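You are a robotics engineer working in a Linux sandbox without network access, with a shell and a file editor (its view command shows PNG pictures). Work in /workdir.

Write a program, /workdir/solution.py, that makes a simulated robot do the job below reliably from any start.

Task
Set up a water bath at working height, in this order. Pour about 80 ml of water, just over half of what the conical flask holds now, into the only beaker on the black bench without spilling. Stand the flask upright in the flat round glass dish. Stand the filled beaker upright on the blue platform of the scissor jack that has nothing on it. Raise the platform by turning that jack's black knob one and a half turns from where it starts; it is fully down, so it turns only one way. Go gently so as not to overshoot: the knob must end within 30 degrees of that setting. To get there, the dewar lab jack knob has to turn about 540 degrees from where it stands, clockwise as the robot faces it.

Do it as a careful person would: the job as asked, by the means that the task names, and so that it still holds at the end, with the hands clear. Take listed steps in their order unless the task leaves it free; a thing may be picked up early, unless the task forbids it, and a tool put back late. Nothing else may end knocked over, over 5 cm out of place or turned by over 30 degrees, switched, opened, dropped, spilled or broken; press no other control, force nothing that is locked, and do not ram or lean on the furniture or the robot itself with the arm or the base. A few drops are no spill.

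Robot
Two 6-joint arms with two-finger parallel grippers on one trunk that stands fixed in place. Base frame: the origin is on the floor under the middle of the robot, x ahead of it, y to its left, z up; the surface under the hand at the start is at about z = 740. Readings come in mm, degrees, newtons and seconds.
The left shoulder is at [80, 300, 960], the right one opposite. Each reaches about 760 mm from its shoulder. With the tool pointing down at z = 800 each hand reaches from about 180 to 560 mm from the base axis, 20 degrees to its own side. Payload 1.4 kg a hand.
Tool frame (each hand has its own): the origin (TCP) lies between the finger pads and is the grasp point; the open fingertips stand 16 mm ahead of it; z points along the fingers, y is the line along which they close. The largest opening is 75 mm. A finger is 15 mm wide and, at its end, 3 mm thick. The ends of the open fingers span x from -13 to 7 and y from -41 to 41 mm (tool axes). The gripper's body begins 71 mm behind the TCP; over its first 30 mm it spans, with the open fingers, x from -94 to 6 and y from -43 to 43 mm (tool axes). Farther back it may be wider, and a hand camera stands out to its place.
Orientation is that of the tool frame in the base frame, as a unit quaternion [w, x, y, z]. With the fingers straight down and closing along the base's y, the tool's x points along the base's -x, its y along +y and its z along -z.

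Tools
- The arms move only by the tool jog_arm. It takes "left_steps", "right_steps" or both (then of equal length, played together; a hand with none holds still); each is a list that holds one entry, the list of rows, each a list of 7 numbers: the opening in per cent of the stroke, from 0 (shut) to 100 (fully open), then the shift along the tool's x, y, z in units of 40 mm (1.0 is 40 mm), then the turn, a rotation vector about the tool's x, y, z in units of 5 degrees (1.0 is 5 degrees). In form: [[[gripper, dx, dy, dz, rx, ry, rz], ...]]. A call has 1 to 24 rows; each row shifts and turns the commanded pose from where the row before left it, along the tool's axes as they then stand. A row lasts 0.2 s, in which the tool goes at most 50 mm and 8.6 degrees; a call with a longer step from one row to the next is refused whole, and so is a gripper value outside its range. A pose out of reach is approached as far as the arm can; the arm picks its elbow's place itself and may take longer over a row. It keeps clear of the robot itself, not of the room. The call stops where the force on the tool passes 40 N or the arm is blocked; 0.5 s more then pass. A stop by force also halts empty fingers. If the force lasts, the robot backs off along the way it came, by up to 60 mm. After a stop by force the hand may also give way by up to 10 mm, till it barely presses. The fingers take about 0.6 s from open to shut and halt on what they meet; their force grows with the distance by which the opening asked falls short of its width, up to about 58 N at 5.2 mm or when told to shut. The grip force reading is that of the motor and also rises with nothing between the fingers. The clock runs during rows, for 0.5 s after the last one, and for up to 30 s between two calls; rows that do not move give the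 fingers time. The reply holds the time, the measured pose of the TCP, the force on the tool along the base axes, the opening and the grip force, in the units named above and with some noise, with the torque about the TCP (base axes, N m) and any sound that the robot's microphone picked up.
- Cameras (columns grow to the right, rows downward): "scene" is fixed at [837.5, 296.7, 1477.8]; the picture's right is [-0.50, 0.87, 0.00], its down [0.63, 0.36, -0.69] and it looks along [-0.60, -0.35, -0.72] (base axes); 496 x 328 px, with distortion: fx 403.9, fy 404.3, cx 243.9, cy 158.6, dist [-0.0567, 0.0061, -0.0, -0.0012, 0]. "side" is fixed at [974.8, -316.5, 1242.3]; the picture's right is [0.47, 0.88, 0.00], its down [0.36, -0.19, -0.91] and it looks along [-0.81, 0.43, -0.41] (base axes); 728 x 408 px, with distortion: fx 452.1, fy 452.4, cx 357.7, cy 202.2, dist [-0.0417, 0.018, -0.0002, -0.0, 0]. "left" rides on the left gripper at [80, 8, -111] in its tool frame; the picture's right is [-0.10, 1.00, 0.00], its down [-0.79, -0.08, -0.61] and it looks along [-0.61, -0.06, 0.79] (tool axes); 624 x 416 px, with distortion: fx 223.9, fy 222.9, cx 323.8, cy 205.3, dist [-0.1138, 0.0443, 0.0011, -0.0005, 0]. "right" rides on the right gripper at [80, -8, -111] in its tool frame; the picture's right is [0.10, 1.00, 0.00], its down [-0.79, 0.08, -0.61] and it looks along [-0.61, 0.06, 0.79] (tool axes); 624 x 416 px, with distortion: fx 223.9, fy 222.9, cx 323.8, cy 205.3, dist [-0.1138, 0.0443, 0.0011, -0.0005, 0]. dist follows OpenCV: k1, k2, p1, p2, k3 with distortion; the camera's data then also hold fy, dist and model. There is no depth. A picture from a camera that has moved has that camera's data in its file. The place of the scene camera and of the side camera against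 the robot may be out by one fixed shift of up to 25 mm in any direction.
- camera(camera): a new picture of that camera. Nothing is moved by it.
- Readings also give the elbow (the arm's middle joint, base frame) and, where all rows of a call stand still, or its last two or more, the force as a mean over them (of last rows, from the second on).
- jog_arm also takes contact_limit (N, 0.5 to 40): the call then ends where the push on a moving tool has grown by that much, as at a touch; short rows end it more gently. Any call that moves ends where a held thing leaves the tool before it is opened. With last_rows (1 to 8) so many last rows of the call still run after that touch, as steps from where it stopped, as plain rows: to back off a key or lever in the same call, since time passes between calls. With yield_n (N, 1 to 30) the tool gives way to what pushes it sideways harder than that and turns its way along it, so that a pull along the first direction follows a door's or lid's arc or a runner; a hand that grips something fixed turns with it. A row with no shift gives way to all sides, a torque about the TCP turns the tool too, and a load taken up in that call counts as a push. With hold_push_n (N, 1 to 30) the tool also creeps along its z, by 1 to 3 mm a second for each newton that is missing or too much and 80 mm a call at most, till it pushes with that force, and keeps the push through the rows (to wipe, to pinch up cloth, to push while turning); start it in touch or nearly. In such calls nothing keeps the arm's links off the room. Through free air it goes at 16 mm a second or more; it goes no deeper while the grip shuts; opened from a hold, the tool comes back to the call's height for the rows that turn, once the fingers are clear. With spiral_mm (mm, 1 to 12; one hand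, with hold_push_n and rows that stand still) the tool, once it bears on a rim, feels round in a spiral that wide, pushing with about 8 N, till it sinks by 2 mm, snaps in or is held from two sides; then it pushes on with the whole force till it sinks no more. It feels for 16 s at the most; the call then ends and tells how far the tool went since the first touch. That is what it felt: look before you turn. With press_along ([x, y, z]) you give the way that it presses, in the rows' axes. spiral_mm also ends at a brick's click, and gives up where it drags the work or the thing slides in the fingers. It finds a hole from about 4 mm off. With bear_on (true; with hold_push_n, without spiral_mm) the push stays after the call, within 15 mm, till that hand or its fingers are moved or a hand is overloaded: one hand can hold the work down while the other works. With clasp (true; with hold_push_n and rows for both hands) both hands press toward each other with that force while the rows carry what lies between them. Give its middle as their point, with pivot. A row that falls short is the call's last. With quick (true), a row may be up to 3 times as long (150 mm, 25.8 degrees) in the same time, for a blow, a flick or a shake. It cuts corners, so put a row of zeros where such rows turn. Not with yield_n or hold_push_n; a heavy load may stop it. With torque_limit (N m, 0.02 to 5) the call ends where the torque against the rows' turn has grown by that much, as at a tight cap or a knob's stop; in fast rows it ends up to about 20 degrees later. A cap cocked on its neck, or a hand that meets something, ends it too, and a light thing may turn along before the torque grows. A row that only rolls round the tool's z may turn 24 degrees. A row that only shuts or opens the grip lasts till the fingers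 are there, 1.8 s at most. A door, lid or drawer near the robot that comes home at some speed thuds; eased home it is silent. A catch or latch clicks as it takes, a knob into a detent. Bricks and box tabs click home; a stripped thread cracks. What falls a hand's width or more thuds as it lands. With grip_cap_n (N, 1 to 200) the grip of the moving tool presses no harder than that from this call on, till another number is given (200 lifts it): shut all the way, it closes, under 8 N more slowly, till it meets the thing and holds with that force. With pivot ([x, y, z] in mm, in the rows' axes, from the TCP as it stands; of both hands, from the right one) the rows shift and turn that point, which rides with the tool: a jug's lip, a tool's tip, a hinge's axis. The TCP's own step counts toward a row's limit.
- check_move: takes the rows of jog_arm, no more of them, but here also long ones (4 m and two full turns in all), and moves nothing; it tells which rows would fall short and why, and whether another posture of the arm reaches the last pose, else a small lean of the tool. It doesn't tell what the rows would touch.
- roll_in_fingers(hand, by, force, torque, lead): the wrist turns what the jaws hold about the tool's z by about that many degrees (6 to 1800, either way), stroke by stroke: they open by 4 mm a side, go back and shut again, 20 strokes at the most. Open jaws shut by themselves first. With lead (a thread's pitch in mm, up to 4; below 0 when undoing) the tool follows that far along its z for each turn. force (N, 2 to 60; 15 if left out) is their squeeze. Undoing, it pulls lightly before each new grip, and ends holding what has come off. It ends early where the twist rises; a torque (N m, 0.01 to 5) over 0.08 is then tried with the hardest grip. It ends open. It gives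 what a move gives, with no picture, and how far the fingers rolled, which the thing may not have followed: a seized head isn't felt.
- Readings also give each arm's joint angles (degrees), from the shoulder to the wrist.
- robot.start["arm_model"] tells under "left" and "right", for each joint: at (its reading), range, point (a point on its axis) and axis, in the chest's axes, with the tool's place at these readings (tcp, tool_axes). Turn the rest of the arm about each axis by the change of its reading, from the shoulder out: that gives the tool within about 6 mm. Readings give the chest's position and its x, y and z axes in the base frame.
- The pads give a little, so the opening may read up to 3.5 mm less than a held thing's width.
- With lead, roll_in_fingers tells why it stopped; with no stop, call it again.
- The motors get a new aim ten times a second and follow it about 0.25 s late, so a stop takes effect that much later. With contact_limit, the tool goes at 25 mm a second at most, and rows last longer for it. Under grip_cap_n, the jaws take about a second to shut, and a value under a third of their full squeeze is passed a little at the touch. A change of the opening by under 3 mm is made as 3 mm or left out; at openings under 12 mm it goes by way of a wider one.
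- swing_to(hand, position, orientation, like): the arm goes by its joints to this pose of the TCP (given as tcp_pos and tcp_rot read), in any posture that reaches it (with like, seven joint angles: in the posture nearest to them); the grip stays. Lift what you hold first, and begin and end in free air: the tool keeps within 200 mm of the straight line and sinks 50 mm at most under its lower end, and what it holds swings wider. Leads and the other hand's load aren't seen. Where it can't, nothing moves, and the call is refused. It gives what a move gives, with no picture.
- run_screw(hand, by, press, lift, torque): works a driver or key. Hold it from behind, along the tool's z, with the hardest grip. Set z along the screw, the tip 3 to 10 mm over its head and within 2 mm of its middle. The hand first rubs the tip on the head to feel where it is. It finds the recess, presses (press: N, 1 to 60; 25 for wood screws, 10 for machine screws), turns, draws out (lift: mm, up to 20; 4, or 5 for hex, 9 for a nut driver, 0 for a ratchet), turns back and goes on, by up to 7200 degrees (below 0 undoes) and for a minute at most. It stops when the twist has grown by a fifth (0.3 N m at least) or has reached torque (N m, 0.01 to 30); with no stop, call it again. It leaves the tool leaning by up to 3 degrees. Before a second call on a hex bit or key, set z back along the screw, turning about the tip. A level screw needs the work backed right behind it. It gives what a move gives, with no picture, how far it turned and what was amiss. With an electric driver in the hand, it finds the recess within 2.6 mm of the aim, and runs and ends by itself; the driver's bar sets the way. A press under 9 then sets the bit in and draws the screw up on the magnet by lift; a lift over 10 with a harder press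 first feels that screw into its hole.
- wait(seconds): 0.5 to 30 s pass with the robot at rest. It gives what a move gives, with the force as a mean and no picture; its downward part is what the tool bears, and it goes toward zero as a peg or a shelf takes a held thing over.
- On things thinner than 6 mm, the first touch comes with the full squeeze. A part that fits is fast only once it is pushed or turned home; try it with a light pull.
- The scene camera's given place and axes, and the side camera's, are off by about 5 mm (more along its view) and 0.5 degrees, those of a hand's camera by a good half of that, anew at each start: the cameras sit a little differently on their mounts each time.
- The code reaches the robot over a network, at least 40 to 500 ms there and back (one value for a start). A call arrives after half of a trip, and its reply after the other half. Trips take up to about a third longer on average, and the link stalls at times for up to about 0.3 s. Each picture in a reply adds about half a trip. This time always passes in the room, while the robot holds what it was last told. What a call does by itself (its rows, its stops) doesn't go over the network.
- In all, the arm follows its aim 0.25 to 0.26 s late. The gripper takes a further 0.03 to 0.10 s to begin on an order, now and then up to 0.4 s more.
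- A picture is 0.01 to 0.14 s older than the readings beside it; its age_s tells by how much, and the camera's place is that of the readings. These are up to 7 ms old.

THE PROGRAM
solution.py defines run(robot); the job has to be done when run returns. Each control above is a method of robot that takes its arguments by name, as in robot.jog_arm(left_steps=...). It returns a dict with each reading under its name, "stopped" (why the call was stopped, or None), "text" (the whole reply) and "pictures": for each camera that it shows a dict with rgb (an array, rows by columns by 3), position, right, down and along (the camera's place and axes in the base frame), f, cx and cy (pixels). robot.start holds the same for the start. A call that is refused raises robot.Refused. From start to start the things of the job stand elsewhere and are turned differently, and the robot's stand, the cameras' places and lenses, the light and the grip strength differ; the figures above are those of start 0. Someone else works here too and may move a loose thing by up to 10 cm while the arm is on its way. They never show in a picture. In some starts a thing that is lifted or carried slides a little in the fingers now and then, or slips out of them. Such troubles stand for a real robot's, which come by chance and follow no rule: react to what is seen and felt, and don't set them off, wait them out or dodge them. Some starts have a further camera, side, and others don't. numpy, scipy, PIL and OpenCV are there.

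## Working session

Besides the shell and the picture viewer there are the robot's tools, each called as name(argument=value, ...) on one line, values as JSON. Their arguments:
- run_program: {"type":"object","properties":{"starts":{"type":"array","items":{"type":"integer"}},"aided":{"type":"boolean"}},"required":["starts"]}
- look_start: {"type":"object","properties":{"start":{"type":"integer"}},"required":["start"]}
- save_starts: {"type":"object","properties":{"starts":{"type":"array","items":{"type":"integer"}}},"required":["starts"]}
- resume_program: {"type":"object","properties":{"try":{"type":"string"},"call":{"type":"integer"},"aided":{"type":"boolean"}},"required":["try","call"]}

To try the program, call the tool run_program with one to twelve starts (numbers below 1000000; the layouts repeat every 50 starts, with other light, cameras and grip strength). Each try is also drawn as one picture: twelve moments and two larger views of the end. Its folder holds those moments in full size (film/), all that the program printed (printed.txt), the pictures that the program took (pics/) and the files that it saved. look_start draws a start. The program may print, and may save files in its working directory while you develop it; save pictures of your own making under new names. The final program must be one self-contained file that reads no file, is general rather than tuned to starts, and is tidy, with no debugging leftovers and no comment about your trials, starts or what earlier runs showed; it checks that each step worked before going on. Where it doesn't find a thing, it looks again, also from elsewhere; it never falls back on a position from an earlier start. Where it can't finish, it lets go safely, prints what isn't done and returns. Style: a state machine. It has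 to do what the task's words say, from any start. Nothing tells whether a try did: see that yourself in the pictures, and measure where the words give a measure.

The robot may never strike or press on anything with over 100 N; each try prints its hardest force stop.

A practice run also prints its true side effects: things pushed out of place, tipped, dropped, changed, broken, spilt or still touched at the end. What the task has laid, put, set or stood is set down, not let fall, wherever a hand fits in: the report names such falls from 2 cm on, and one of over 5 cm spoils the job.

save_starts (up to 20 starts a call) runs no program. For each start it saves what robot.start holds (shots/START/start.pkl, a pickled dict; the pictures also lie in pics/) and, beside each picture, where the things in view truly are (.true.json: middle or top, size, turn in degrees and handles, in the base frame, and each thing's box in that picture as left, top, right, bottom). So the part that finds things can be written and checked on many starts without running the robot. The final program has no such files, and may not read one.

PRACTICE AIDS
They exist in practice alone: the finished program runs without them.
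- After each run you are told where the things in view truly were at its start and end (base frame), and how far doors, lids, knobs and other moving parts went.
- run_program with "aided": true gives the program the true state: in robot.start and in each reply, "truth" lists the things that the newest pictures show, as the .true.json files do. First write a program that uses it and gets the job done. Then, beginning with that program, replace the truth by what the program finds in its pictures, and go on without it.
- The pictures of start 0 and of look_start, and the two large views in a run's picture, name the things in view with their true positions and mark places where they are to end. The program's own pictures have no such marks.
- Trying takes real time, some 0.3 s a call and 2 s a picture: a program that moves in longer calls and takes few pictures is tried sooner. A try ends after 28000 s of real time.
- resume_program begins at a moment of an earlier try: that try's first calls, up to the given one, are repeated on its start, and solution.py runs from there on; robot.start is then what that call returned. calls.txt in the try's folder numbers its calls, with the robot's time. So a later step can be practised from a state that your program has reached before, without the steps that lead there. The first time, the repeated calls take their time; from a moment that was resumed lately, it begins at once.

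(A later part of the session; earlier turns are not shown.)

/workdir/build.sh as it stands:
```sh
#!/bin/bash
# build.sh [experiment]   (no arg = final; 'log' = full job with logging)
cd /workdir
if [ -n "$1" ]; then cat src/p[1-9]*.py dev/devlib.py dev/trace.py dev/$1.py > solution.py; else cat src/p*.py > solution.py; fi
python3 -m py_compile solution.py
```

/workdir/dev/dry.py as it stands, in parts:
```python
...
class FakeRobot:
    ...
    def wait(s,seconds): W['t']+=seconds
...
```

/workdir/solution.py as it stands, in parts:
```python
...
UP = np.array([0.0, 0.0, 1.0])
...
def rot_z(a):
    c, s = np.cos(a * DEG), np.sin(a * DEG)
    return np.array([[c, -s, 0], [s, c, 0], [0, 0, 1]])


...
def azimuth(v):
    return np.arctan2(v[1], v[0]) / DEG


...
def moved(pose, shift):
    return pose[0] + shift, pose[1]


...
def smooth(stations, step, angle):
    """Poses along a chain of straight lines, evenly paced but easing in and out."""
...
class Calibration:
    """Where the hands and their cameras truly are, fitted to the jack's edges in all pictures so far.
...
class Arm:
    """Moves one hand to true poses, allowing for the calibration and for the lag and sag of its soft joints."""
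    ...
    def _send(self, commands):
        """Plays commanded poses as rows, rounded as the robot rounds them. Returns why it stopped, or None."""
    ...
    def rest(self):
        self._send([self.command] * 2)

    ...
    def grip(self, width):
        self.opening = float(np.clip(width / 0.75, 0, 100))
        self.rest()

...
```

resume_program(try="072_start213", call=376, aided=true)

```text
start 213: the program ran to its end; ended at 474 s after 5 calls; force stops 0; side effects: beaker a tipped; spilled 67 ml or g; spilled 7 ml, which were soaked up; something was spilt; picture: runs/073_start213/film.png
truly, at the start (base frame, mm): conical flask middle [586.0, -129.0, 812.0], turned 77.0 degrees; lab beaker middle [493.0, 279.0, 787.0], turned -26.0 degrees; petri dish middle [455.0, -320.0, 747.0], turned -112.0 degrees; dewar lab jack top top [580.0, 50.0, 796.0], turned -90.0 degrees; dewar lab jack knob middle [483.0, 50.0, 768.0], turned to -0.0 degrees (shut 0.0, open 5040.0); lab thermometer middle [360.0, -500.0, 745.0], turned -90.0 degrees; soapy water tray middle [628.0, -350.0, 761.0], turned -90.0 degrees; lid middle [640.0, 410.0, 829.0], turned -90.0 degrees; wiping cloth middle [457.0, 528.0, 741.0], its own corners [[334.0, 654.0, 741.0], [330.0, 415.0, 741.0], [571.0, 408.0, 741.0], [576.0, 647.0, 741.0]], 100% lying open; silica sand jar middle [640.0, 410.0, 786.0], turned -90.0 degrees; marker pen middle [430.0, -550.0, 749.0], turned -90.0 degrees; dewar lab jack thrust collar middle [490.0, 50.0, 768.0], slid to -0.0 (shut -2.0, open 70.0); dewar lab jack lower inner arm middle [536.0, 50.0, 764.0], turned to -0.0 degrees (shut -2.0, open 62.0); dewar lab jack upper inner arm middle [548.0, 50.0, 779.0], turned to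 -0.0 degrees (shut -2.0, open 62.0); dewar lab jack platform middle [580.0, 50.0, 793.0], slid to -0.0 (shut 0.0, open 126.0); silica gel jar middle [640.0, 490.0, 786.0], turned -90.0 degrees
truly, at the end (base frame, mm): conical flask middle [455.0, -322.0, 824.0], turned 54.0 degrees; lab beaker middle [520.0, 295.0, 774.0], turned -53.0 degrees; petri dish middle [455.0, -322.0, 747.0], turned -112.0 degrees; dewar lab jack top top [580.0, 50.0, 796.0], turned -90.0 degrees; dewar lab jack knob middle [483.0, 50.0, 768.0], turned to -0.0 degrees (shut 0.0, open 5040.0); dewar lab jack upper inner arm middle [548.0, 50.0, 779.0], turned to -0.0 degrees (shut -2.0, open 62.0); dewar lab jack platform middle [580.0, 50.0, 793.0], slid to -0.0 (shut 0.0, open 126.0); dewar lab jack thrust collar middle [490.0, 50.0, 768.0], slid to -0.0 (shut -2.0, open 70.0); dewar lab jack lower inner arm middle [536.0, 50.0, 764.0], turned to -0.0 degrees (shut -2.0, open 62.0); dewar lab jack upper outer arm middle [612.0, 50.0, 779.0], turned to -0.0 degrees (shut -2.0, open 62.0); dewar lab jack middle [580.0, 50.0, 748.0], turned -90.0 degrees; lid middle [640.0, 410.0, 829.0], turned -90.0 degrees; dewar lab jack lower outer arm middle [624.0, 50.0, 764.0], turned to -0.0 degrees (shut -2.0, open 62.0); centring ring middle [744.0, 275.0, 832.0], turned 30.0 degrees; silica sand jar middle [640.0, 410.0, 786.0], turned -90.0 degrees; front organiser lid middle [747.0, 327.0, 896.0], turned to -0.0 degrees (shut 0.0, open 100.0)
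truly, parts that move: dewar lab jack knob turns from 0 (shut) to 5040 (open) degrees: -0 at the start, -0 to -0 on the way, -0 at the end; dewar lab jack thrust collar slides from -2 (shut) to 70 (open) mm: -0 at the start, -0 to -0 on the way, -0 at the end; dewar lab jack lower inner arm turns from -2 (shut) to 62 (open) degrees: -0 at the start, -0 to -0 on the way, -0 at the end; dewar lab jack upper inner arm turns from -2 (shut) to 62 (open) degrees: -0 at the start, -0 to -0 on the way, -0 at the end; dewar lab jack platform slides from 0 (shut) to 126 (open) mm: -0 at the start, -0 to -0 on the way, -0 at the end; front organiser lid turns from 0 (shut) to 100 (open) degrees: -0 at the start, -0 to -0 on the way, -0 at the end; dewar lab jack upper outer arm turns from -2 (shut) to 62 (open) degrees: -0 at the start, -0 to -0 on the way, -0 at the end; dewar lab jack lower outer arm turns from -2 (shut) to 62 (open) degrees: -0 at the start, -0 to -0 on the way, -0 at the end
470.9 [509.0, 221.9, 886.3] 66.0 stopped in row 3 (left hand): the held thing left the tool; the commanded pose is now the measured one [([543.0, 267.0, 777.0], 86, -52.0)]
time_s: 470.9
left_tcp_pos: [509.0, 221.9, 886.3]
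left_tcp_rot: [0.476, 0.092, 0.873, -0.054]
left_contact_force: [0.0, 1.0, -3.1]
left_ft_torque: [0.01, 0.1, 0.02]
left_grip_width: 66.0
left_gripper_force: 0.1
left_joint angles: [8.9, 14.2, 0.0, 129.8, -21.3, 87.1, -1.4]
left_elbow: [144.0, 286.9, 1216.0]
right_tcp_pos: [417.5, -348.5, 1083.9]
right_tcp_rot: [0.304, 0.067, 0.95, -0.023]
right_contact_force: [0.4, -0.1, -0.4]
right_ft_torque: [0.01, -0.03, -0.01]
right_grip_width: 74.9
right_gripper_force: 0.0
right_joint angles: [-7.6, -0.3, 0.0, 85.3, 59.5, 90.5, 0.4]
right_elbow: [78.0, -302.0, 1224.0]
left joints allow a turn about the tool's z of: [120.0, -120.0]
chest position: [0.1, -
left None [([541.0, 267.0, 776.0], 87, -53.0)]
scene None [([538.0, 271.0, 775.0], 89, -53.0)]
side None [([535.0, 275.0, 775.0], 89, -53.0)]
473.7 [508.2, 222.4, 885.1] 66.0 None [([521.0, 293.0, 774.0], 89, -53.0)]
```

```bash
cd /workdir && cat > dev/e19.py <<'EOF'


def run(robot):
    a = Arm(robot, 'left', Calibration())
    last = [robot.start]
    read = a.read
    def keep(r): last[0] = r; read(r)
    a.read = keep
    def beaker():
        r = robot.camera(camera='scene')
        return [(t['centre'], t.get('tilt'), t['yaw']) for t in r.get('truth', []) if t['name'] == 'lab beaker']
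    p, R = a.command
    print('VARIANT', DH, SQ, YAW, 'az', round(azimuth(R[:, 2])), p, beaker())
    if DH or YAW:
        a._send(smooth([a.command, (p + DH * UP, rot_z(YAW) @ R)], 6, 3))
    a.grip(0); w = a.width
    if SQ: a.grip(w - SQ)
    print('width', w, a.width, last[0]['left_gripper_force'])
    p, R = a.command
    stop = a._send(smooth([a.command, moved(a.command, 38 * UP)], 8, 5)); a.rest()
    print('lifted', a.width, beaker())
    top = (p + 94 * UP, R); goal = (top[0] + np.array([70., -175, 0]), rot_z(-22) @ R)
    path = smooth([a.command, top, goal], 14, 3)
    for k in range(0, len(path), 3):
        stop = stop or a._send(path[k:k + 3])
        if stop: break
    print(k, stop, a.reading[0], a.width, beaker())
    robot.wait(seconds=1); print('RESULT', beaker())
EOF
cat > dev/e19.sh <<'EOF'
#!/bin/bash
cd /workdir; (cat src/p[1-9]*.py; echo "DH, SQ, YAW = $1, $2, $3"; cat dev/e19.py) > solution.py; python3 -m py_compile solution.py
EOF
chmod +x dev/e19.sh; dev/e19.sh 0 1.6 0
```

```text
(no output)
```

resume_program(try="072_start213", call=368, aided=true)

```text
start 213: the program ran to its end; ended at 472 s after 11 calls; force stops 0; side effects: none; picture: runs/074_start213/film.png
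truly, at the start (base frame, mm): conical flask middle [586.0, -129.0, 812.0], turned 77.0 degrees; lab beaker middle [493.0, 279.0, 787.0], turned -26.0 degrees; petri dish middle [455.0, -320.0, 747.0], turned -112.0 degrees; dewar lab jack top top [580.0, 50.0, 796.0], turned -90.0 degrees; dewar lab jack knob middle [483.0, 50.0, 768.0], turned to -0.0 degrees (shut 0.0, open 5040.0); lab thermometer middle [360.0, -500.0, 745.0], turned -90.0 degrees; soapy water tray middle [628.0, -350.0, 761.0], turned -90.0 degrees; lid middle [640.0, 410.0, 829.0], turned -90.0 degrees; wiping cloth middle [457.0, 528.0, 741.0], its own corners [[334.0, 654.0, 741.0], [330.0, 415.0, 741.0], [571.0, 408.0, 741.0], [576.0, 647.0, 741.0]], 100% lying open; silica sand jar middle [640.0, 410.0, 786.0], turned -90.0 degrees; marker pen middle [430.0, -550.0, 749.0], turned -90.0 degrees; dewar lab jack thrust collar middle [490.0, 50.0, 768.0], slid to -0.0 (shut -2.0, open 70.0); dewar lab jack lower inner arm middle [536.0, 50.0, 764.0], turned to -0.0 degrees (shut -2.0, open 62.0); dewar lab jack upper inner arm middle [548.0, 50.0, 779.0], turned to -0.0 degrees (shut -2.0, open 62.0); dewar lab jack platform middle [580.0, 50.0, 793.0], slid to -0.0 (shut 0.0, open 126.0); silica gel jar middle [640.0, 490.0, 786.0], turned -90.0 degrees
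truly, at the end (base frame, mm): conical flask middle [455.0, -322.0, 824.0], turned 54.0 degrees; lab beaker middle [486.0, 233.0, 787.0], turned -39.0 degrees; petri dish middle [455.0, -322.0, 747.0], turned -112.0 degrees; dewar lab jack top top [580.0, 50.0, 796.0], turned -90.0 degrees; dewar lab jack knob middle [483.0, 50.0, 768.0], turned to -0.0 degrees (shut 0.0, open 5040.0); dewar lab jack thrust collar middle [490.0, 50.0, 768.0], slid to -0.0 (shut -2.0, open 70.0); dewar lab jack upper inner arm middle [548.0, 50.0, 779.0], turned to -0.0 degrees (shut -2.0, open 62.0); dewar lab jack platform middle [580.0, 50.0, 793.0], slid to -0.0 (shut 0.0, open 126.0); dewar lab jack lower inner arm middle [536.0, 50.0, 764.0], turned to -0.0 degrees (shut -2.0, open 62.0); dewar lab jack upper outer arm middle [612.0, 50.0, 779.0], turned to -0.0 degrees (shut -2.0, open 62.0); dewar lab jack middle [580.0, 50.0, 748.0], turned -90.0 degrees; dewar lab jack lower outer arm middle [624.0, 50.0, 764.0], turned to -0.0 degrees (shut -2.0, open 62.0); silica sand jar middle [640.0, 410.0, 786.0], turned -90.0 degrees; centring ring middle [744.0, 275.0, 832.0], turned 30.0 degrees; front organiser lid middle [747.0, 327.0, 896.0], turned to -0.0 degrees (shut 0.0, open 100.0); centring ring middle [746.0, 327.0, 832.0], turned -10.0 degrees
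truly, parts that move: dewar lab jack knob turns from 0 (shut) to 5040 (open) degrees: -0 at the start, -0 to -0 on the way, -0 at the end; dewar lab jack thrust collar slides from -2 (shut) to 70 (open) mm: -0 at the start, -0 to -0 on the way, -0 at the end; dewar lab jack lower inner arm turns from -2 (shut) to 62 (open) degrees: -0 at the start, -0 to -0 on the way, -0 at the end; dewar lab jack upper inner arm turns from -2 (shut) to 62 (open) degrees: -0 at the start, -0 to -0 on the way, -0 at the end; dewar lab jack platform slides from 0 (shut) to 126 (open) mm: -0 at the start, -0 to -0 on the way, -0 at the end; front organiser lid turns from 0 (shut) to 100 (open) degrees: -0 at the start, -0 to -0 on the way, -0 at the end; dewar lab jack upper outer arm turns from -2 (shut) to 62 (open) degrees: -0 at the start, -0 to -0 on the way, -0 at the end; dewar lab jack lower outer arm turns from -2 (shut) to 62 (open) degrees: -0 at the start, -0 to -0 on the way, -0 at the end
VARIANT 0 1.6 0 az -12 [503.5 226.4 791. ] [([499.0, 227.0, 787.0], 0, -39.0)]
width 69.3 69.6 12.9
lifted 69.6 [([489.0, 228.0, 807.0], 3, -39.0)]
3 stopped in row 3 (left hand): the held thing left the tool; the commanded pose is now the measured one [501.  225.4 869.3] 67.3 [([486.0, 233.0, 787.0], 0, -39.0)]
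RESULT [([486.0, 233.0, 787.0], 0, -39.0)]
```

```bash
cd /workdir && md5sum solution.py dev/final_c.py && dev/e19.sh 0 3.2 0
```

```text
a1eb057b469b82d7b90e598166fc487a  solution.py
a017af9dff6cfef2fa19e45b04ad1acc  dev/final_c.py
```

resume_program(try="072_start213", call=368, aided=true)

```text
start 213: the program ran to its end; ended at 477 s after 16 calls; force stops 0; side effects: beaker a is still touched; picture: runs/075_start213/film.png
truly, at the start (base frame, mm): conical flask middle [586.0, -129.0, 812.0], turned 77.0 degrees; lab beaker middle [493.0, 279.0, 787.0], turned -26.0 degrees; petri dish middle [455.0, -320.0, 747.0], turned -112.0 degrees; dewar lab jack top top [580.0, 50.0, 796.0], turned -90.0 degrees; dewar lab jack knob middle [483.0, 50.0, 768.0], turned to -0.0 degrees (shut 0.0, open 5040.0); lab thermometer middle [360.0, -500.0, 745.0], turned -90.0 degrees; soapy water tray middle [628.0, -350.0, 761.0], turned -90.0 degrees; lid middle [640.0, 410.0, 829.0], turned -90.0 degrees; wiping cloth middle [457.0, 528.0, 741.0], its own corners [[334.0, 654.0, 741.0], [330.0, 415.0, 741.0], [571.0, 408.0, 741.0], [576.0, 647.0, 741.0]], 100% lying open; silica sand jar middle [640.0, 410.0, 786.0], turned -90.0 degrees; marker pen middle [430.0, -550.0, 749.0], turned -90.0 degrees; dewar lab jack thrust collar middle [490.0, 50.0, 768.0], slid to -0.0 (shut -2.0, open 70.0); dewar lab jack lower inner arm middle [536.0, 50.0, 764.0], turned to -0.0 degrees (shut -2.0, open 62.0); dewar lab jack upper inner arm middle [548.0, 50.0, 779.0], turned to -0.0 degrees (shut -2.0, open 62.0); dewar lab jack platform middle [580.0, 50.0, 793.0], slid to -0.0 (shut 0.0, open 126.0); silica gel jar middle [640.0, 490.0, 786.0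], turned -90.0 degrees
truly, at the end (base frame, mm): conical flask middle [455.0, -322.0, 824.0], turned 54.0 degrees; lab beaker middle [568.0, 63.0, 870.0], turned -60.0 degrees; petri dish middle [455.0, -322.0, 747.0], turned -112.0 degrees; dewar lab jack top top [580.0, 50.0, 796.0], turned -90.0 degrees; dewar lab jack knob middle [483.0, 50.0, 768.0], turned to -0.0 degrees (shut 0.0, open 5040.0); dewar lab jack platform middle [580.0, 50.0, 793.0], slid to -0.0 (shut 0.0, open 126.0); dewar lab jack upper inner arm middle [548.0, 50.0, 779.0], turned to -0.0 degrees (shut -2.0, open 62.0); dewar lab jack upper outer arm middle [612.0, 50.0, 779.0], turned to -0.0 degrees (shut -2.0, open 62.0); dewar lab jack lower inner arm middle [536.0, 50.0, 764.0], turned to -0.0 degrees (shut -2.0, open 62.0); dewar lab jack lower outer arm middle [624.0, 50.0, 764.0], turned to -0.0 degrees (shut -2.0, open 62.0); dewar lab jack middle [580.0, 50.0, 748.0], turned -90.0 degrees; dewar lab jack thrust collar middle [490.0, 50.0, 768.0], slid to -0.0 (shut -2.0, open 70.0); centring ring middle [744.0, 275.0, 832.0], turned 30.0 degrees; blank flange middle [802.0, 249.0, 834.0], turned 30.0 degrees; front organiser lid middle [747.0, 327.0, 896.0], turned to -0.0 degrees (shut 0.0, open 100.0); centring ring middle [746.0, 327.0, 832.0], turned -10.0 degrees
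truly, parts that move: dewar lab jack knob turns from 0 (shut) to 5040 (open) degrees: -0 at the start, -0 to -0 on the way, -0 at the end; dewar lab jack thrust collar slides from -2 (shut) to 70 (open) mm: -0 at the start, -0 to -0 on the way, -0 at the end; dewar lab jack lower inner arm turns from -2 (shut) to 62 (open) degrees: -0 at the start, -0 to -0 on the way, -0 at the end; dewar lab jack upper inner arm turns from -2 (shut) to 62 (open) degrees: -0 at the start, -0 to -0 on the way, -0 at the end; dewar lab jack platform slides from 0 (shut) to 126 (open) mm: -0 at the start, -0 to -0 on the way, -0 at the end; dewar lab jack upper outer arm turns from -2 (shut) to 62 (open) degrees: -0 at the start, -0 to -0 on the way, -0 at the end; dewar lab jack lower outer arm turns from -2 (shut) to 62 (open) degrees: -0 at the start, -0 to -0 on the way, -0 at the end; front organiser lid turns from 0 (shut) to 100 (open) degrees: -0 at the start, -0 to -0 on the way, -0 at the end
VARIANT 0 3.2 0 az -12 [503.5 226.4 791. ] [([499.0, 227.0, 787.0], 0, -39.0)]
width 69.3 69.3 27.3
lifted 69.3 [([489.0, 228.0, 807.0], 3, -39.0)]
18 None [571.2  60.2 874.6] 69.3 [([568.0, 63.0, 870.0], 2, -59.0)]
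RESULT [([568.0, 63.0, 870.0], 2, -60.0)]
```

```bash
cd /workdir && ./build.sh && md5sum solution.py dev/final_c.py
```

```text
a017af9dff6cfef2fa19e45b04ad1acc  solution.py
a017af9dff6cfef2fa19e45b04ad1acc  dev/final_c.py
```

run_program(starts=[224,225,226,227,228,229,230,231,232,233,234,235], aided=false)

```text
start 224: the program ran to its end; ended at 841 s after 497 calls; force stops 0; side effects: none; picture: runs/076_start224/film.png
truly, at the start (base frame, mm): conical flask middle [488.0, -126.0, 812.0], turned -35.0 degrees; lab beaker middle [319.0, 132.0, 787.0], turned 168.0 degrees; petri dish middle [358.0, -254.0, 747.0], turned -104.0 degrees; dewar lab jack top top [480.0, 50.0, 796.0], turned -90.0 degrees; dewar lab jack knob middle [383.0, 50.0, 768.0], turned to -0.0 degrees (shut 0.0, open 5040.0); soapy water tray middle [528.0, -350.0, 761.0], turned -90.0 degrees; silica sand jar middle [540.0, 410.0, 786.0], turned -90.0 degrees; lid middle [540.0, 490.0, 829.0], turned -90.0 degrees; front organiser lid middle [647.0, 327.0, 896.0], turned to -0.0 degrees (shut 0.0, open 100.0); silica gel jar middle [540.0, 490.0, 786.0], turned -90.0 degrees; wiping cloth middle [357.0, 528.0, 741.0], its own corners [[234.0, 654.0, 741.0], [230.0, 415.0, 741.0], [471.0, 408.0, 741.0], [476.0, 647.0, 741.0]], 100% lying open; dewar lab jack thrust collar middle [390.0, 50.0, 768.0], slid to -0.0 (shut -2.0, open 70.0); dewar lab jack platform middle [480.0, 50.0, 793.0], slid to -0.0 (shut 0.0, open 126.0); dewar lab jack lower inner arm middle [436.0, 50.0, 764.0], turned to -0.0 degrees (shut -2.0, open 62.0); lab thermometer middle [260.0, -500.0, 745.0], turned -90.0 degrees; marker pen middle [330.0, -550.0, 749.0], turned -90.0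 degrees
truly, at the end (base frame, mm): conical flask middle [359.0, -254.0, 824.0], turned -60.0 degrees; lab beaker middle [485.0, 48.0, 857.0], turned -151.0 degrees; petri dish middle [359.0, -254.0, 747.0], turned -107.0 degrees; dewar lab jack top top [480.0, 50.0, 809.0], turned -90.0 degrees; dewar lab jack knob middle [384.0, 50.0, 775.0], turned to 539.0 degrees (shut 0.0, open 5040.0); front organiser lid middle [647.0, 327.0, 896.0], turned to -0.0 degrees (shut 0.0, open 100.0); silica sand jar middle [540.0, 410.0, 786.0], turned -90.0 degrees; second organiser lid middle [704.0, 327.0, 896.0], turned to -0.0 degrees (shut 0.0, open 100.0); slit foam collar middle [715.0, -336.0, 907.0]; soapy water tray middle [528.0, -350.0, 761.0], turned -90.0 degrees; foam pad middle [712.0, -334.0, 882.0]; ultrasonic cleaner lid middle [712.0, -346.0, 867.0], turned to -0.0 degrees (shut 0.0, open 100.0); third organiser lid middle [761.0, 327.0, 896.0], turned to -0.0 degrees (shut 0.0, open 100.0); wiping cloth middle [357.0, 528.0, 741.0], its own corners [[234.0, 654.0, 741.0], [230.0, 415.0, 741.0], [471.0, 408.0, 741.0], [476.0, 647.0, 741.0]], 100% lying open; marker pen middle [330.0, -550.0, 749.0], turned -90.0 degrees; lab thermometer middle [260.0, -500.0, 745.0], turned -90.0 degrees
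truly, parts that move: dewar lab jack knob turns from 0 (shut) to 5040 (open) degrees: -0 at the start, -0 to 539 on the way, 539 at the end; front organiser lid turns from 0 (shut) to 100 (open) degrees: -0 at the start, -0 to -0 on the way, -0 at the end; dewar lab jack thrust collar slides from -2 (shut) to 70 (open) mm: -0 at the start, -0 to 6.8 on the way, 6.8 at the end; dewar lab jack platform slides from 0 (shut) to 126 (open) mm: -0 at the start, -0 to 13.5 on the way, 13.5 at the end; dewar lab jack lower inner arm turns from -2 (shut) to 62 (open) degrees: -0 at the start, -0 to 2.4 on the way, 2.4 at the end; second organiser lid turns from 0 (shut) to 100 (open) degrees: -0 at the start, -0 to -0 on the way, -0 at the end; dewar lab jack upper outer arm turns from -2 (shut) to 62 (open) degrees: -0 at the start, -0 to 4.8 on the way, 4.8 at the end; dewar lab jack lower outer arm turns from -2 (shut) to 62 (open) degrees: -0 at the start, -0 to 4.8 on the way, 4.8 at the end

start 225: the program ran to its end; ended at 668 s after 454 calls; force stops 0; side effects: none; picture: runs/076_start225/film.png
truly, at the start (base frame, mm): conical flask middle [570.0, -225.0, 812.0], turned 164.0 degrees; lab beaker middle [339.0, 87.0, 787.0], turned -96.0 degrees; petri dish middle [446.0, -372.0, 747.0], turned -40.0 degrees; dewar lab jack top top [530.0, -50.0, 796.0], turned -90.0 degrees; dewar lab jack knob middle [433.0, -50.0, 768.0], turned to -0.0 degrees (shut 0.0, open 5040.0); wiping cloth middle [407.0, 428.0, 741.0], its own corners [[284.0, 554.0, 741.0], [280.0, 315.0, 741.0], [521.0, 308.0, 741.0], [526.0, 547.0, 741.0]], 100% lying open; lid middle [590.0, 310.0, 829.0], turned -90.0 degrees; silica sand jar middle [590.0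, 310.0, 786.0], turned -90.0 degrees; lid middle [590.0, 390.0, 829.0], turned -90.0 degrees; silica gel jar middle [590.0, 390.0, 786.0], turned -90.0 degrees; soapy water tray middle [578.0, -450.0, 761.0], turned -90.0 degrees; dewar lab jack thrust collar middle [440.0, -50.0, 768.0], slid to -0.0 (shut -2.0, open 70.0); dewar lab jack lower inner arm middle [486.0, -50.0, 764.0], turned to -0.0 degrees (shut -2.0, open 62.0); dewar lab jack platform middle [530.0, -50.0, 793.0], slid to -0.0 (shut 0.0, open 126.0); front organiser lid middle [697.0, 227.0, 896.0], turned to -0.0 degrees (shut 0.0, open 100.0); dewar lab jack middle [530.0, -50.0, 748.0], turned -90.0 degrees
truly, at the end (base frame, mm): conical flask middle [450.0, -373.0, 824.0], turned 147.0 degrees; lab beaker middle [533.0, -52.0, 857.0], turned -54.0 degrees; petri dish middle [450.0, -373.0, 747.0], turned -44.0 degrees; dewar lab jack top top [530.0, -50.0, 809.0], turned -90.0 degrees; dewar lab jack knob middle [434.0, -50.0, 775.0], turned to 539.2 degrees (shut 0.0, open 5040.0); lid middle [590.0, 310.0, 829.0], turned -90.0 degrees; lid middle [590.0, 390.0, 829.0], turned -90.0 degrees; wiping cloth middle [407.0, 428.0, 741.0], its own corners [[284.0, 554.0, 741.0], [280.0, 315.0, 741.0], [521.0, 308.0, 741.0], [526.0, 547.0, 741.0]], 100% lying open; silica sand jar middle [590.0, 310.0, 786.0], turned -90.0 degrees; front organiser lid middle [697.0, 227.0, 896.0], turned to -0.0 degrees (shut 0.0, open 100.0); soapy water tray middle [578.0, -450.0, 761.0], turned -90.0 degrees; second organiser lid middle [754.0, 227.0, 896.0], turned to -0.0 degrees (shut 0.0, open 100.0); slit foam collar middle [765.0, -436.0, 907.0]; foam pad middle [762.0, -434.0, 882.0]; ultrasonic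 cleaner lid middle [762.0, -446.0, 867.0], turned to -0.0 degrees (shut 0.0, open 100.0); dewar lab jack platform middle [530.0, -50.0, 807.0], slid to 13.5 (shut 0.0, open 126.0)
truly, parts that move: dewar lab jack knob turns from 0 (shut) to 5040 (open) degrees: -0 at the start, -0 to 539.2 on the way, 539.2 at the end; dewar lab jack thrust collar slides from -2 (shut) to 70 (open) mm: -0 at the start, -0 to -0 on the way, -0 at the end; dewar lab jack lower inner arm turns from -2 (shut) to 62 (open) degrees: -0 at the start, -0 to 2.4 on the way, 2.4 at the end; dewar lab jack platform slides from 0 (shut) to 126 (open) mm: -0 at the start, -0 to 13.5 on the way, 13.5 at the end; front organiser lid turns from 0 (shut) to 100 (open) degrees: -0 at the start, -0 to -0 on the way, -0 at the end; dewar lab jack upper outer arm turns from -2 (shut) to 62 (open) degrees: -0 at the start, -0 to 4.8 on the way, 4.8 at the end; dewar lab jack lower outer arm turns from -2 (shut) to 62 (open) degrees: -0 at the start, -0 to 4.8 on the way, 4.8 at the end; second organiser lid turns from 0 (shut) to 100 (open) degrees: -0 at the start, -0 to -0 on the way, -0 at the end

start 226: the program ran to its end; ended at 880 s after 533 calls; force stops 0; side effects: none; picture: runs/076_start226/film.png
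truly, at the start (base frame, mm): conical flask middle [550.0, -206.0, 812.0], turned 134.0 degrees; lab beaker middle [475.0, 331.0, 787.0], turned 108.0 degrees; petri dish middle [400.0, -279.0, 747.0], turned 58.0 degrees; dewar lab jack top top [530.0, 50.0, 796.0], turned -90.0 degrees; dewar lab jack knob middle [433.0, 50.0, 768.0], turned to -0.0 degrees (shut 0.0, open 5040.0); lid middle [590.0, 410.0, 829.0], turned -90.0 degrees; soapy water tray middle [578.0, -350.0, 761.0], turned -90.0 degrees; silica sand jar middle [590.0, 410.0, 786.0], turned -90.0 degrees; lab thermometer middle [310.0, -500.0, 745.0], turned -90.0 degrees; wiping cloth middle [407.0, 528.0, 741.0], its own corners [[284.0, 654.0, 741.0], [280.0, 415.0, 741.0], [521.0, 408.0, 741.0], [526.0, 647.0, 741.0]], 100% lying open; lid middle [590.0, 490.0, 829.0], turned -90.0 degrees; dewar lab jack thrust collar middle [440.0, 50.0, 768.0], slid to -0.0 (shut -2.0, open 70.0); marker pen middle [380.0, -550.0, 749.0], turned -90.0 degrees; dewar lab jack upper inner arm middle [498.0, 50.0, 779.0], turned to -0.0 degrees (shut -2.0, open 62.0); dewar lab jack lower inner arm middle [486.0, 50.0, 764.0], turned to -0.0 degrees (shut -2.0, open 62.0); silica gel jar middle [590.0, 490.0, 786.0], turned -90.0 degrees
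truly, at the end (base frame, mm): conical flask middle [401.0, -279.0, 824.0], turned 126.0 degrees; lab beaker middle [527.0, 45.0, 857.0], turned 86.0 degrees; petri dish middle [401.0, -278.0, 747.0], turned 56.0 degrees; dewar lab jack top top [528.0, 50.0, 809.0], turned -90.0 degrees; dewar lab jack knob middle [432.0, 50.0, 775.0], turned to 539.3 degrees (shut 0.0, open 5040.0); lid middle [590.0, 410.0, 829.0], turned -90.0 degrees; lid middle [590.0, 490.0, 829.0], turned -90.0 degrees; front organiser lid middle [697.0, 327.0, 896.0], turned to -0.0 degrees (shut 0.0, open 100.0); silica sand jar middle [590.0, 410.0, 786.0], turned -90.0 degrees; soapy water tray middle [578.0, -350.0, 761.0], turned -90.0 degrees; silica gel jar middle [590.0, 490.0, 786.0], turned -90.0 degrees; lab thermometer middle [310.0, -500.0, 745.0], turned -90.0 degrees; wiping cloth middle [407.0, 528.0, 741.0], its own corners [[284.0, 654.0, 741.0], [280.0, 415.0, 741.0], [521.0, 408.0, 741.0], [526.0, 647.0, 741.0]], 100% lying open; second organiser lid middle [754.0, 327.0, 896.0], turned to -0.0 degrees (shut 0.0, open 100.0); marker pen middle [380.0, -550.0, 749.0], turned -90.0 degrees; slit foam collar middle [765.0, -336.0, 907.0]
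truly, parts that move: dewar lab jack knob turns from 0 (shut) to 5040 (open) degrees: -0 at the start, -0 to 539.3 on the way, 539.3 at the end; dewar lab jack thrust collar slides from -2 (shut) to 70 (open) mm: -0 at the start, -0 to 6.8 on the way, 6.8 at the end; dewar lab jack upper inner arm turns from -2 (shut) to 62 (open) degrees: -0 at the start, -0 to 4.8 on the way, 4.8 at the end; dewar lab jack lower inner arm turns from -2 (shut) to 62 (open) degrees: -0 at the start, -0 to 2.4 on the way, 2.4 at the end; front organiser lid turns from 0 (shut) to 100 (open) degrees: -0 at the start, -0 to -0 on the way, -0 at the end; dewar lab jack platform slides from 0 (shut) to 126 (open) mm: -0 at the start, -0 to 13.5 on the way, 13.5 at the end; dewar lab jack upper outer arm turns from -2 (shut) to 62 (open) degrees: -0 at the start, -0 to 4.8 on the way, 4.8 at the end; dewar lab jack lower outer arm turns from -2 (shut) to 62 (open) degrees: -0 at the start, -0 to 4.8 on the way, 4.8 at the end

start 227: the program ran to its end; ended at 798 s after 508 calls; force stops 0; side effects: none; picture: runs/076_start227/film.png
truly, at the start (base frame, mm): conical flask middle [442.0, -248.0, 812.0], turned -51.0 degrees; lab beaker middle [621.0, 216.0, 787.0], turned -76.0 degrees; petri dish middle [225.0, -190.0, 747.0], turned 148.0 degrees; dewar lab jack top top [587.0, -92.0, 796.0], turned -135.0 degrees; dewar lab jack knob middle [518.0, -23.0, 768.0], turned to -0.0 degrees (shut 0.0, open 5040.0); soapy water tray middle [338.0, -409.0, 761.0], turned -135.0 degrees; ultrasonic cleaner start key middle [538.0, -457.0, 815.0], slid to -0.0 (shut 0.0, open 2.0); foam pad middle [480.0, -528.0, 882.0]; slit foam collar middle [480.0,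 -532.0, 907.0]; ultrasonic cleaner lid middle [471.0, -536.0, 867.0], turned to -0.0 degrees (shut 0.0, open 100.0); ultrasonic cleaner middle [479.0, -541.0, 802.0], turned -136.0 degrees; spare lead plug middle [584.0, -453.0, 748.0], turned -135.0 degrees; dewar lab jack platform middle [587.0, -92.0, 793.0], slid to -0.0 (shut 0.0, open 126.0); dewar lab jack upper outer arm middle [609.0, -114.0, 779.0], turned to -0.0 degrees (shut -2.0, open 62.0); dewar lab jack upper inner arm middle [565.0, -70.0, 779.0], turned to -0.0 degrees (shut -2.0, open 62.0); dewar lab jack lower outer arm middle [618.0, -123.0, 764.0], turned to -0.0 degrees (shut -2.0, open 62.0)
truly, at the end (base frame, mm): conical flask middle [221.0, -188.0, 824.0], turned -71.0 degrees; lab beaker middle [592.0, -93.0, 857.0], turned -104.0 degrees; petri dish middle [222.0, -188.0, 747.0], turned 146.0 degrees; dewar lab jack top top [589.0, -93.0, 809.0], turned -135.0 degrees; dewar lab jack knob middle [521.0, -25.0, 775.0], turned to 539.4 degrees (shut 0.0, open 5040.0); slit foam collar middle [480.0, -532.0, 907.0]; foam pad middle [480.0, -528.0, 882.0]; ultrasonic cleaner lid middle [471.0, -536.0, 867.0], turned to -0.0 degrees (shut 0.0, open 100.0); ultrasonic cleaner start key middle [538.0, -457.0, 815.0], slid to -0.0 (shut 0.0, open 2.0); soapy water tray middle [338.0, -409.0, 761.0], turned -135.0 degrees; ultrasonic cleaner middle [479.0, -541.0, 802.0], turned -136.0 degrees; spare lead plug middle [584.0, -453.0, 748.0], turned -135.0 degrees; lower rod holder bolt middle [627.0, -699.0, 1075.0], turned to 0.0 degrees (shut 0.0, open 360.0); dewar lab jack platform middle [589.0, -93.0, 807.0], slid to 13.5 (shut 0.0, open 126.0); lower rod holder middle [601.0, -725.0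, 1078.0], slid to 0.0 (shut 0.0, open 170.0); dewar lab jack upper outer arm middle [611.0, -116.0, 791.0], turned to 4.8 degrees (shut -2.0, open 62.0)
truly, parts that move: dewar lab jack knob turns from 0 (shut) to 5040 (open) degrees: -0 at the start, -0 to 539.4 on the way, 539.4 at the end; ultrasonic cleaner start key slides from 0 (shut) to 2 (open) mm: -0 at the start, -0 to -0 on the way, -0 at the end; ultrasonic cleaner lid turns from 0 (shut) to 100 (open) degrees: -0 at the start, -0 to -0 on the way, -0 at the end; dewar lab jack platform slides from 0 (shut) to 126 (open) mm: -0 at the start, -0 to 13.5 on the way, 13.5 at the end; dewar lab jack upper outer arm turns from -2 (shut) to 62 (open) degrees: -0 at the start, -0 to 4.8 on the way, 4.8 at the end; dewar lab jack upper inner arm turns from -2 (shut) to 62 (open) degrees: -0 at the start, -0 to 4.8 on the way, 4.8 at the end; dewar lab jack lower outer arm turns from -2 (shut) to 62 (open) degrees: -0 at the start, -0 to 4.8 on the way, 4.8 at the end; dewar lab jack lower inner arm turns from -2 (shut) to 62 (open) degrees: -0 at the start, -0 to 2.4 on the way, 2.4 at the end

start 228: the program ran to its end; ended at 693 s after 498 calls; force stops 0; side effects: none; picture: runs/076_start228/film.png
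truly, at the start (base frame, mm): conical flask middle [603.0, -225.0, 812.0], turned 161.0 degrees; lab beaker middle [442.0, 274.0, 787.0], turned 167.0 degrees; petri dish middle [434.0, -184.0, 747.0], turned 111.0 degrees; dewar lab jack top top [580.0, 0.0, 796.0], turned -90.0 degrees; dewar lab jack knob middle [483.0, 0.0, 768.0], turned to -0.0 degrees (shut 0.0, open 5040.0); wiping cloth middle [457.0, 478.0, 741.0], its own corners [[334.0, 604.0, 741.0], [330.0, 365.0, 741.0], [571.0, 358.0, 741.0], [576.0, 597.0, 741.0]], 100% lying open; lid middle [640.0, 360.0, 829.0], turned -90.0 degrees; silica sand jar middle [640.0, 360.0, 786.0], turned -90.0 degrees; soapy water tray middle [628.0, -400.0, 761.0], turned -90.0 degrees; lid middle [640.0, 440.0, 829.0], turned -90.0 degrees; lab thermometer middle [360.0, -550.0, 745.0], turned -90.0 degrees; silica gel jar middle [640.0, 440.0, 786.0], turned -90.0 degrees; dewar lab jack thrust collar middle [490.0, 0.0, 768.0], slid to -0.0 (shut -2.0, open 70.0); marker pen middle [430.0, -600.0, 749.0], turned -90.0 degrees; front organiser lid middle [747.0, 277.0, 896.0], turned to -0.0 degrees (shut 0.0, open 100.0); dewar lab jack lower inner arm middle [536.0, 0.0, 764.0], turned to -0.0 degrees (shut -2.0, open 62.0)
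truly, at the end (base frame, mm): conical flask middle [433.0, -185.0, 824.0], turned 171.0 degrees; lab beaker middle [578.0, -3.0, 857.0], turned 170.0 degrees; petri dish middle [430.0, -186.0, 747.0], turned 111.0 degrees; dewar lab jack top top [578.0, 0.0, 810.0], turned -90.0 degrees; dewar lab jack knob middle [482.0, 0.0, 775.0], turned to 540.2 degrees (shut 0.0, open 5040.0); lid middle [640.0, 360.0, 829.0], turned -90.0 degrees; lid middle [640.0, 440.0, 829.0], turned -90.0 degrees; wiping cloth middle [457.0, 478.0, 741.0], its own corners [[334.0, 604.0, 741.0], [330.0, 365.0, 741.0], [571.0, 358.0, 741.0], [576.0, 597.0, 741.0]], 100% lying open; silica sand jar middle [640.0, 360.0, 786.0], turned -90.0 degrees; silica gel jar middle [640.0, 440.0, 786.0], turned -90.0 degrees; front organiser lid middle [747.0, 277.0, 896.0], turned to -0.0 degrees (shut 0.0, open 100.0); soapy water tray middle [628.0, -400.0, 761.0], turned -90.0 degrees; lab thermometer middle [360.0, -550.0, 745.0], turned -90.0 degrees; marker pen middle [430.0, -600.0, 749.0], turned -90.0 degrees; second organiser lid middle [804.0, 277.0, 896.0], turned to -0.0 degrees (shut 0.0, open 100.0); slit foam collar middle [815.0, -386.0, 907.0]
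truly, parts that move: dewar lab jack knob turns from 0 (shut) to 5040 (open) degrees: -0 at the start, -0 to 540.2 on the way, 540.2 at the end; dewar lab jack thrust collar slides from -2 (shut) to 70 (open) mm: -0 at the start, -0 to 6.8 on the way, 6.8 at the end; front organiser lid turns from 0 (shut) to 100 (open) degrees: -0 at the start, -0 to -0 on the way, -0 at the end; dewar lab jack lower inner arm turns from -2 (shut) to 62 (open) degrees: -0 at the start, -0 to 2.4 on the way, 2.4 at the end; dewar lab jack upper inner arm turns from -2 (shut) to 62 (open) degrees: -0 at the start, -0 to 4.9 on the way, 4.9 at the end; dewar lab jack platform slides from 0 (shut) to 126 (open) mm: -0 at the start, -0 to 13.5 on the way, 13.5 at the end; dewar lab jack upper outer arm turns from -2 (shut) to 62 (open) degrees: -0 at the start, -0 to 4.9 on the way, 4.9 at the end; dewar lab jack lower outer arm turns from -2 (shut) to 62 (open) degrees: -0 at the start, -0 to 4.9 on the way, 4.9 at the end

start 229: the program ran to its end; ended at 912 s after 630 calls; force stops 0; side effects: none; picture: runs/076_start229/film.png
truly, at the start (base frame, mm): conical flask middle [540.0, -258.0, 812.0], turned 168.0 degrees; lab beaker middle [338.0, 156.0, 787.0], turned -34.0 degrees; petri dish middle [347.0, -156.0, 747.0], turned 133.0 degrees; dewar lab jack top top [530.0, 0.0, 796.0], turned -90.0 degrees; dewar lab jack knob middle [433.0, 0.0, 768.0], turned to -0.0 degrees (shut 0.0, open 5040.0); lid middle [590.0, 360.0, 829.0], turned -90.0 degrees; silica sand jar middle [590.0, 360.0, 786.0], turned -90.0 degrees; wiping cloth middle [407.0, 478.0, 741.0], its own corners [[284.0, 604.0, 741.0], [280.0, 365.0, 741.0], [521.0, 358.0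, 741.0], [526.0, 597.0, 741.0]], 100% lying open; soapy water tray middle [578.0, -400.0, 761.0], turned -90.0 degrees; silica gel jar middle [590.0, 440.0, 786.0], turned -90.0 degrees; front organiser lid middle [697.0, 277.0, 896.0], turned to -0.0 degrees (shut 0.0, open 100.0); lab thermometer middle [310.0, -550.0, 745.0], turned -90.0 degrees; dewar lab jack thrust collar middle [440.0, 0.0, 768.0], slid to -0.0 (shut -2.0, open 70.0); marker pen middle [380.0, -600.0, 749.0], turned -90.0 degrees; dewar lab jack upper inner arm middle [498.0, 0.0, 779.0], turned to -0.0 degrees (shut -2.0, open 62.0); dewar lab jack lower inner arm middle [486.0, 0.0, 764.0], turned to -0.0 degrees (shut -2.0, open 62.0)
truly, at the end (base frame, mm): conical flask middle [346.0, -157.0, 824.0], turned -169.0 degrees; lab beaker middle [529.0, -1.0, 857.0], turned 13.0 degrees; petri dish middle [346.0, -157.0, 747.0], turned 131.0 degrees; dewar lab jack top top [530.0, 0.0, 809.0], turned -90.0 degrees; dewar lab jack knob middle [434.0, 0.0, 775.0], turned to 539.1 degrees (shut 0.0, open 5040.0); lid middle [590.0, 360.0, 829.0], turned -90.0 degrees; front organiser lid middle [697.0, 277.0, 896.0], turned to -0.0 degrees (shut 0.0, open 100.0); silica sand jar middle [590.0, 360.0, 786.0], turned -90.0 degrees; wiping cloth middle [407.0, 478.0, 741.0], its own corners [[284.0, 604.0, 741.0], [280.0, 365.0, 741.0], [521.0, 358.0, 741.0], [526.0, 597.0, 741.0]], 100% lying open; soapy water tray middle [578.0, -400.0, 761.0], turned -90.0 degrees; slit foam collar middle [765.0, -386.0, 907.0]; second organiser lid middle [754.0, 277.0, 896.0], turned to -0.0 degrees (shut 0.0, open 100.0); foam pad middle [762.0, -384.0, 882.0]; lab thermometer middle [310.0, -550.0,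 745.0], turned -90.0 degrees; ultrasonic cleaner lid middle [762.0, -396.0, 867.0], turned to -0.0 degrees (shut 0.0, open 100.0); marker pen middle [380.0, -600.0, 749.0], turned -90.0 degrees
truly, parts that move: dewar lab jack knob turns from 0 (shut) to 5040 (open) degrees: -0 at the start, -0 to 539.1 on the way, 539.1 at the end; front organiser lid turns from 0 (shut) to 100 (open) degrees: -0 at the start, -0 to -0 on the way, -0 at the end; dewar lab jack thrust collar slides from -2 (shut) to 70 (open) mm: -0 at the start, -0 to 6.8 on the way, 6.8 at the end; dewar lab jack upper inner arm turns from -2 (shut) to 62 (open) degrees: -0 at the start, -0 to 4.8 on the way, 4.8 at the end; dewar lab jack lower inner arm turns from -2 (shut) to 62 (open) degrees: -0 at the start, -0 to 2.4 on the way, 2.4 at the end; second organiser lid turns from 0 (shut) to 100 (open) degrees: -0 at the start, -0 to -0 on the way, -0 at the end; dewar lab jack platform slides from 0 (shut) to 126 (open) mm: -0 at the start, -0 to 13.5 on the way, 13.5 at the end; dewar lab jack upper outer arm turns from -2 (shut) to 62 (open) degrees: -0 at the start, -0 to 4.8 on the way, 4.8 at the end
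Trouble: the flask has slid in the fingers
Trouble: the flask has slid in the fingers
Trouble: the beaker has slid in the fingers

start 230: the program ran to its end; ended at 981 s after 523 calls; force stops 0; side effects: none; picture: runs/076_start230/film.png
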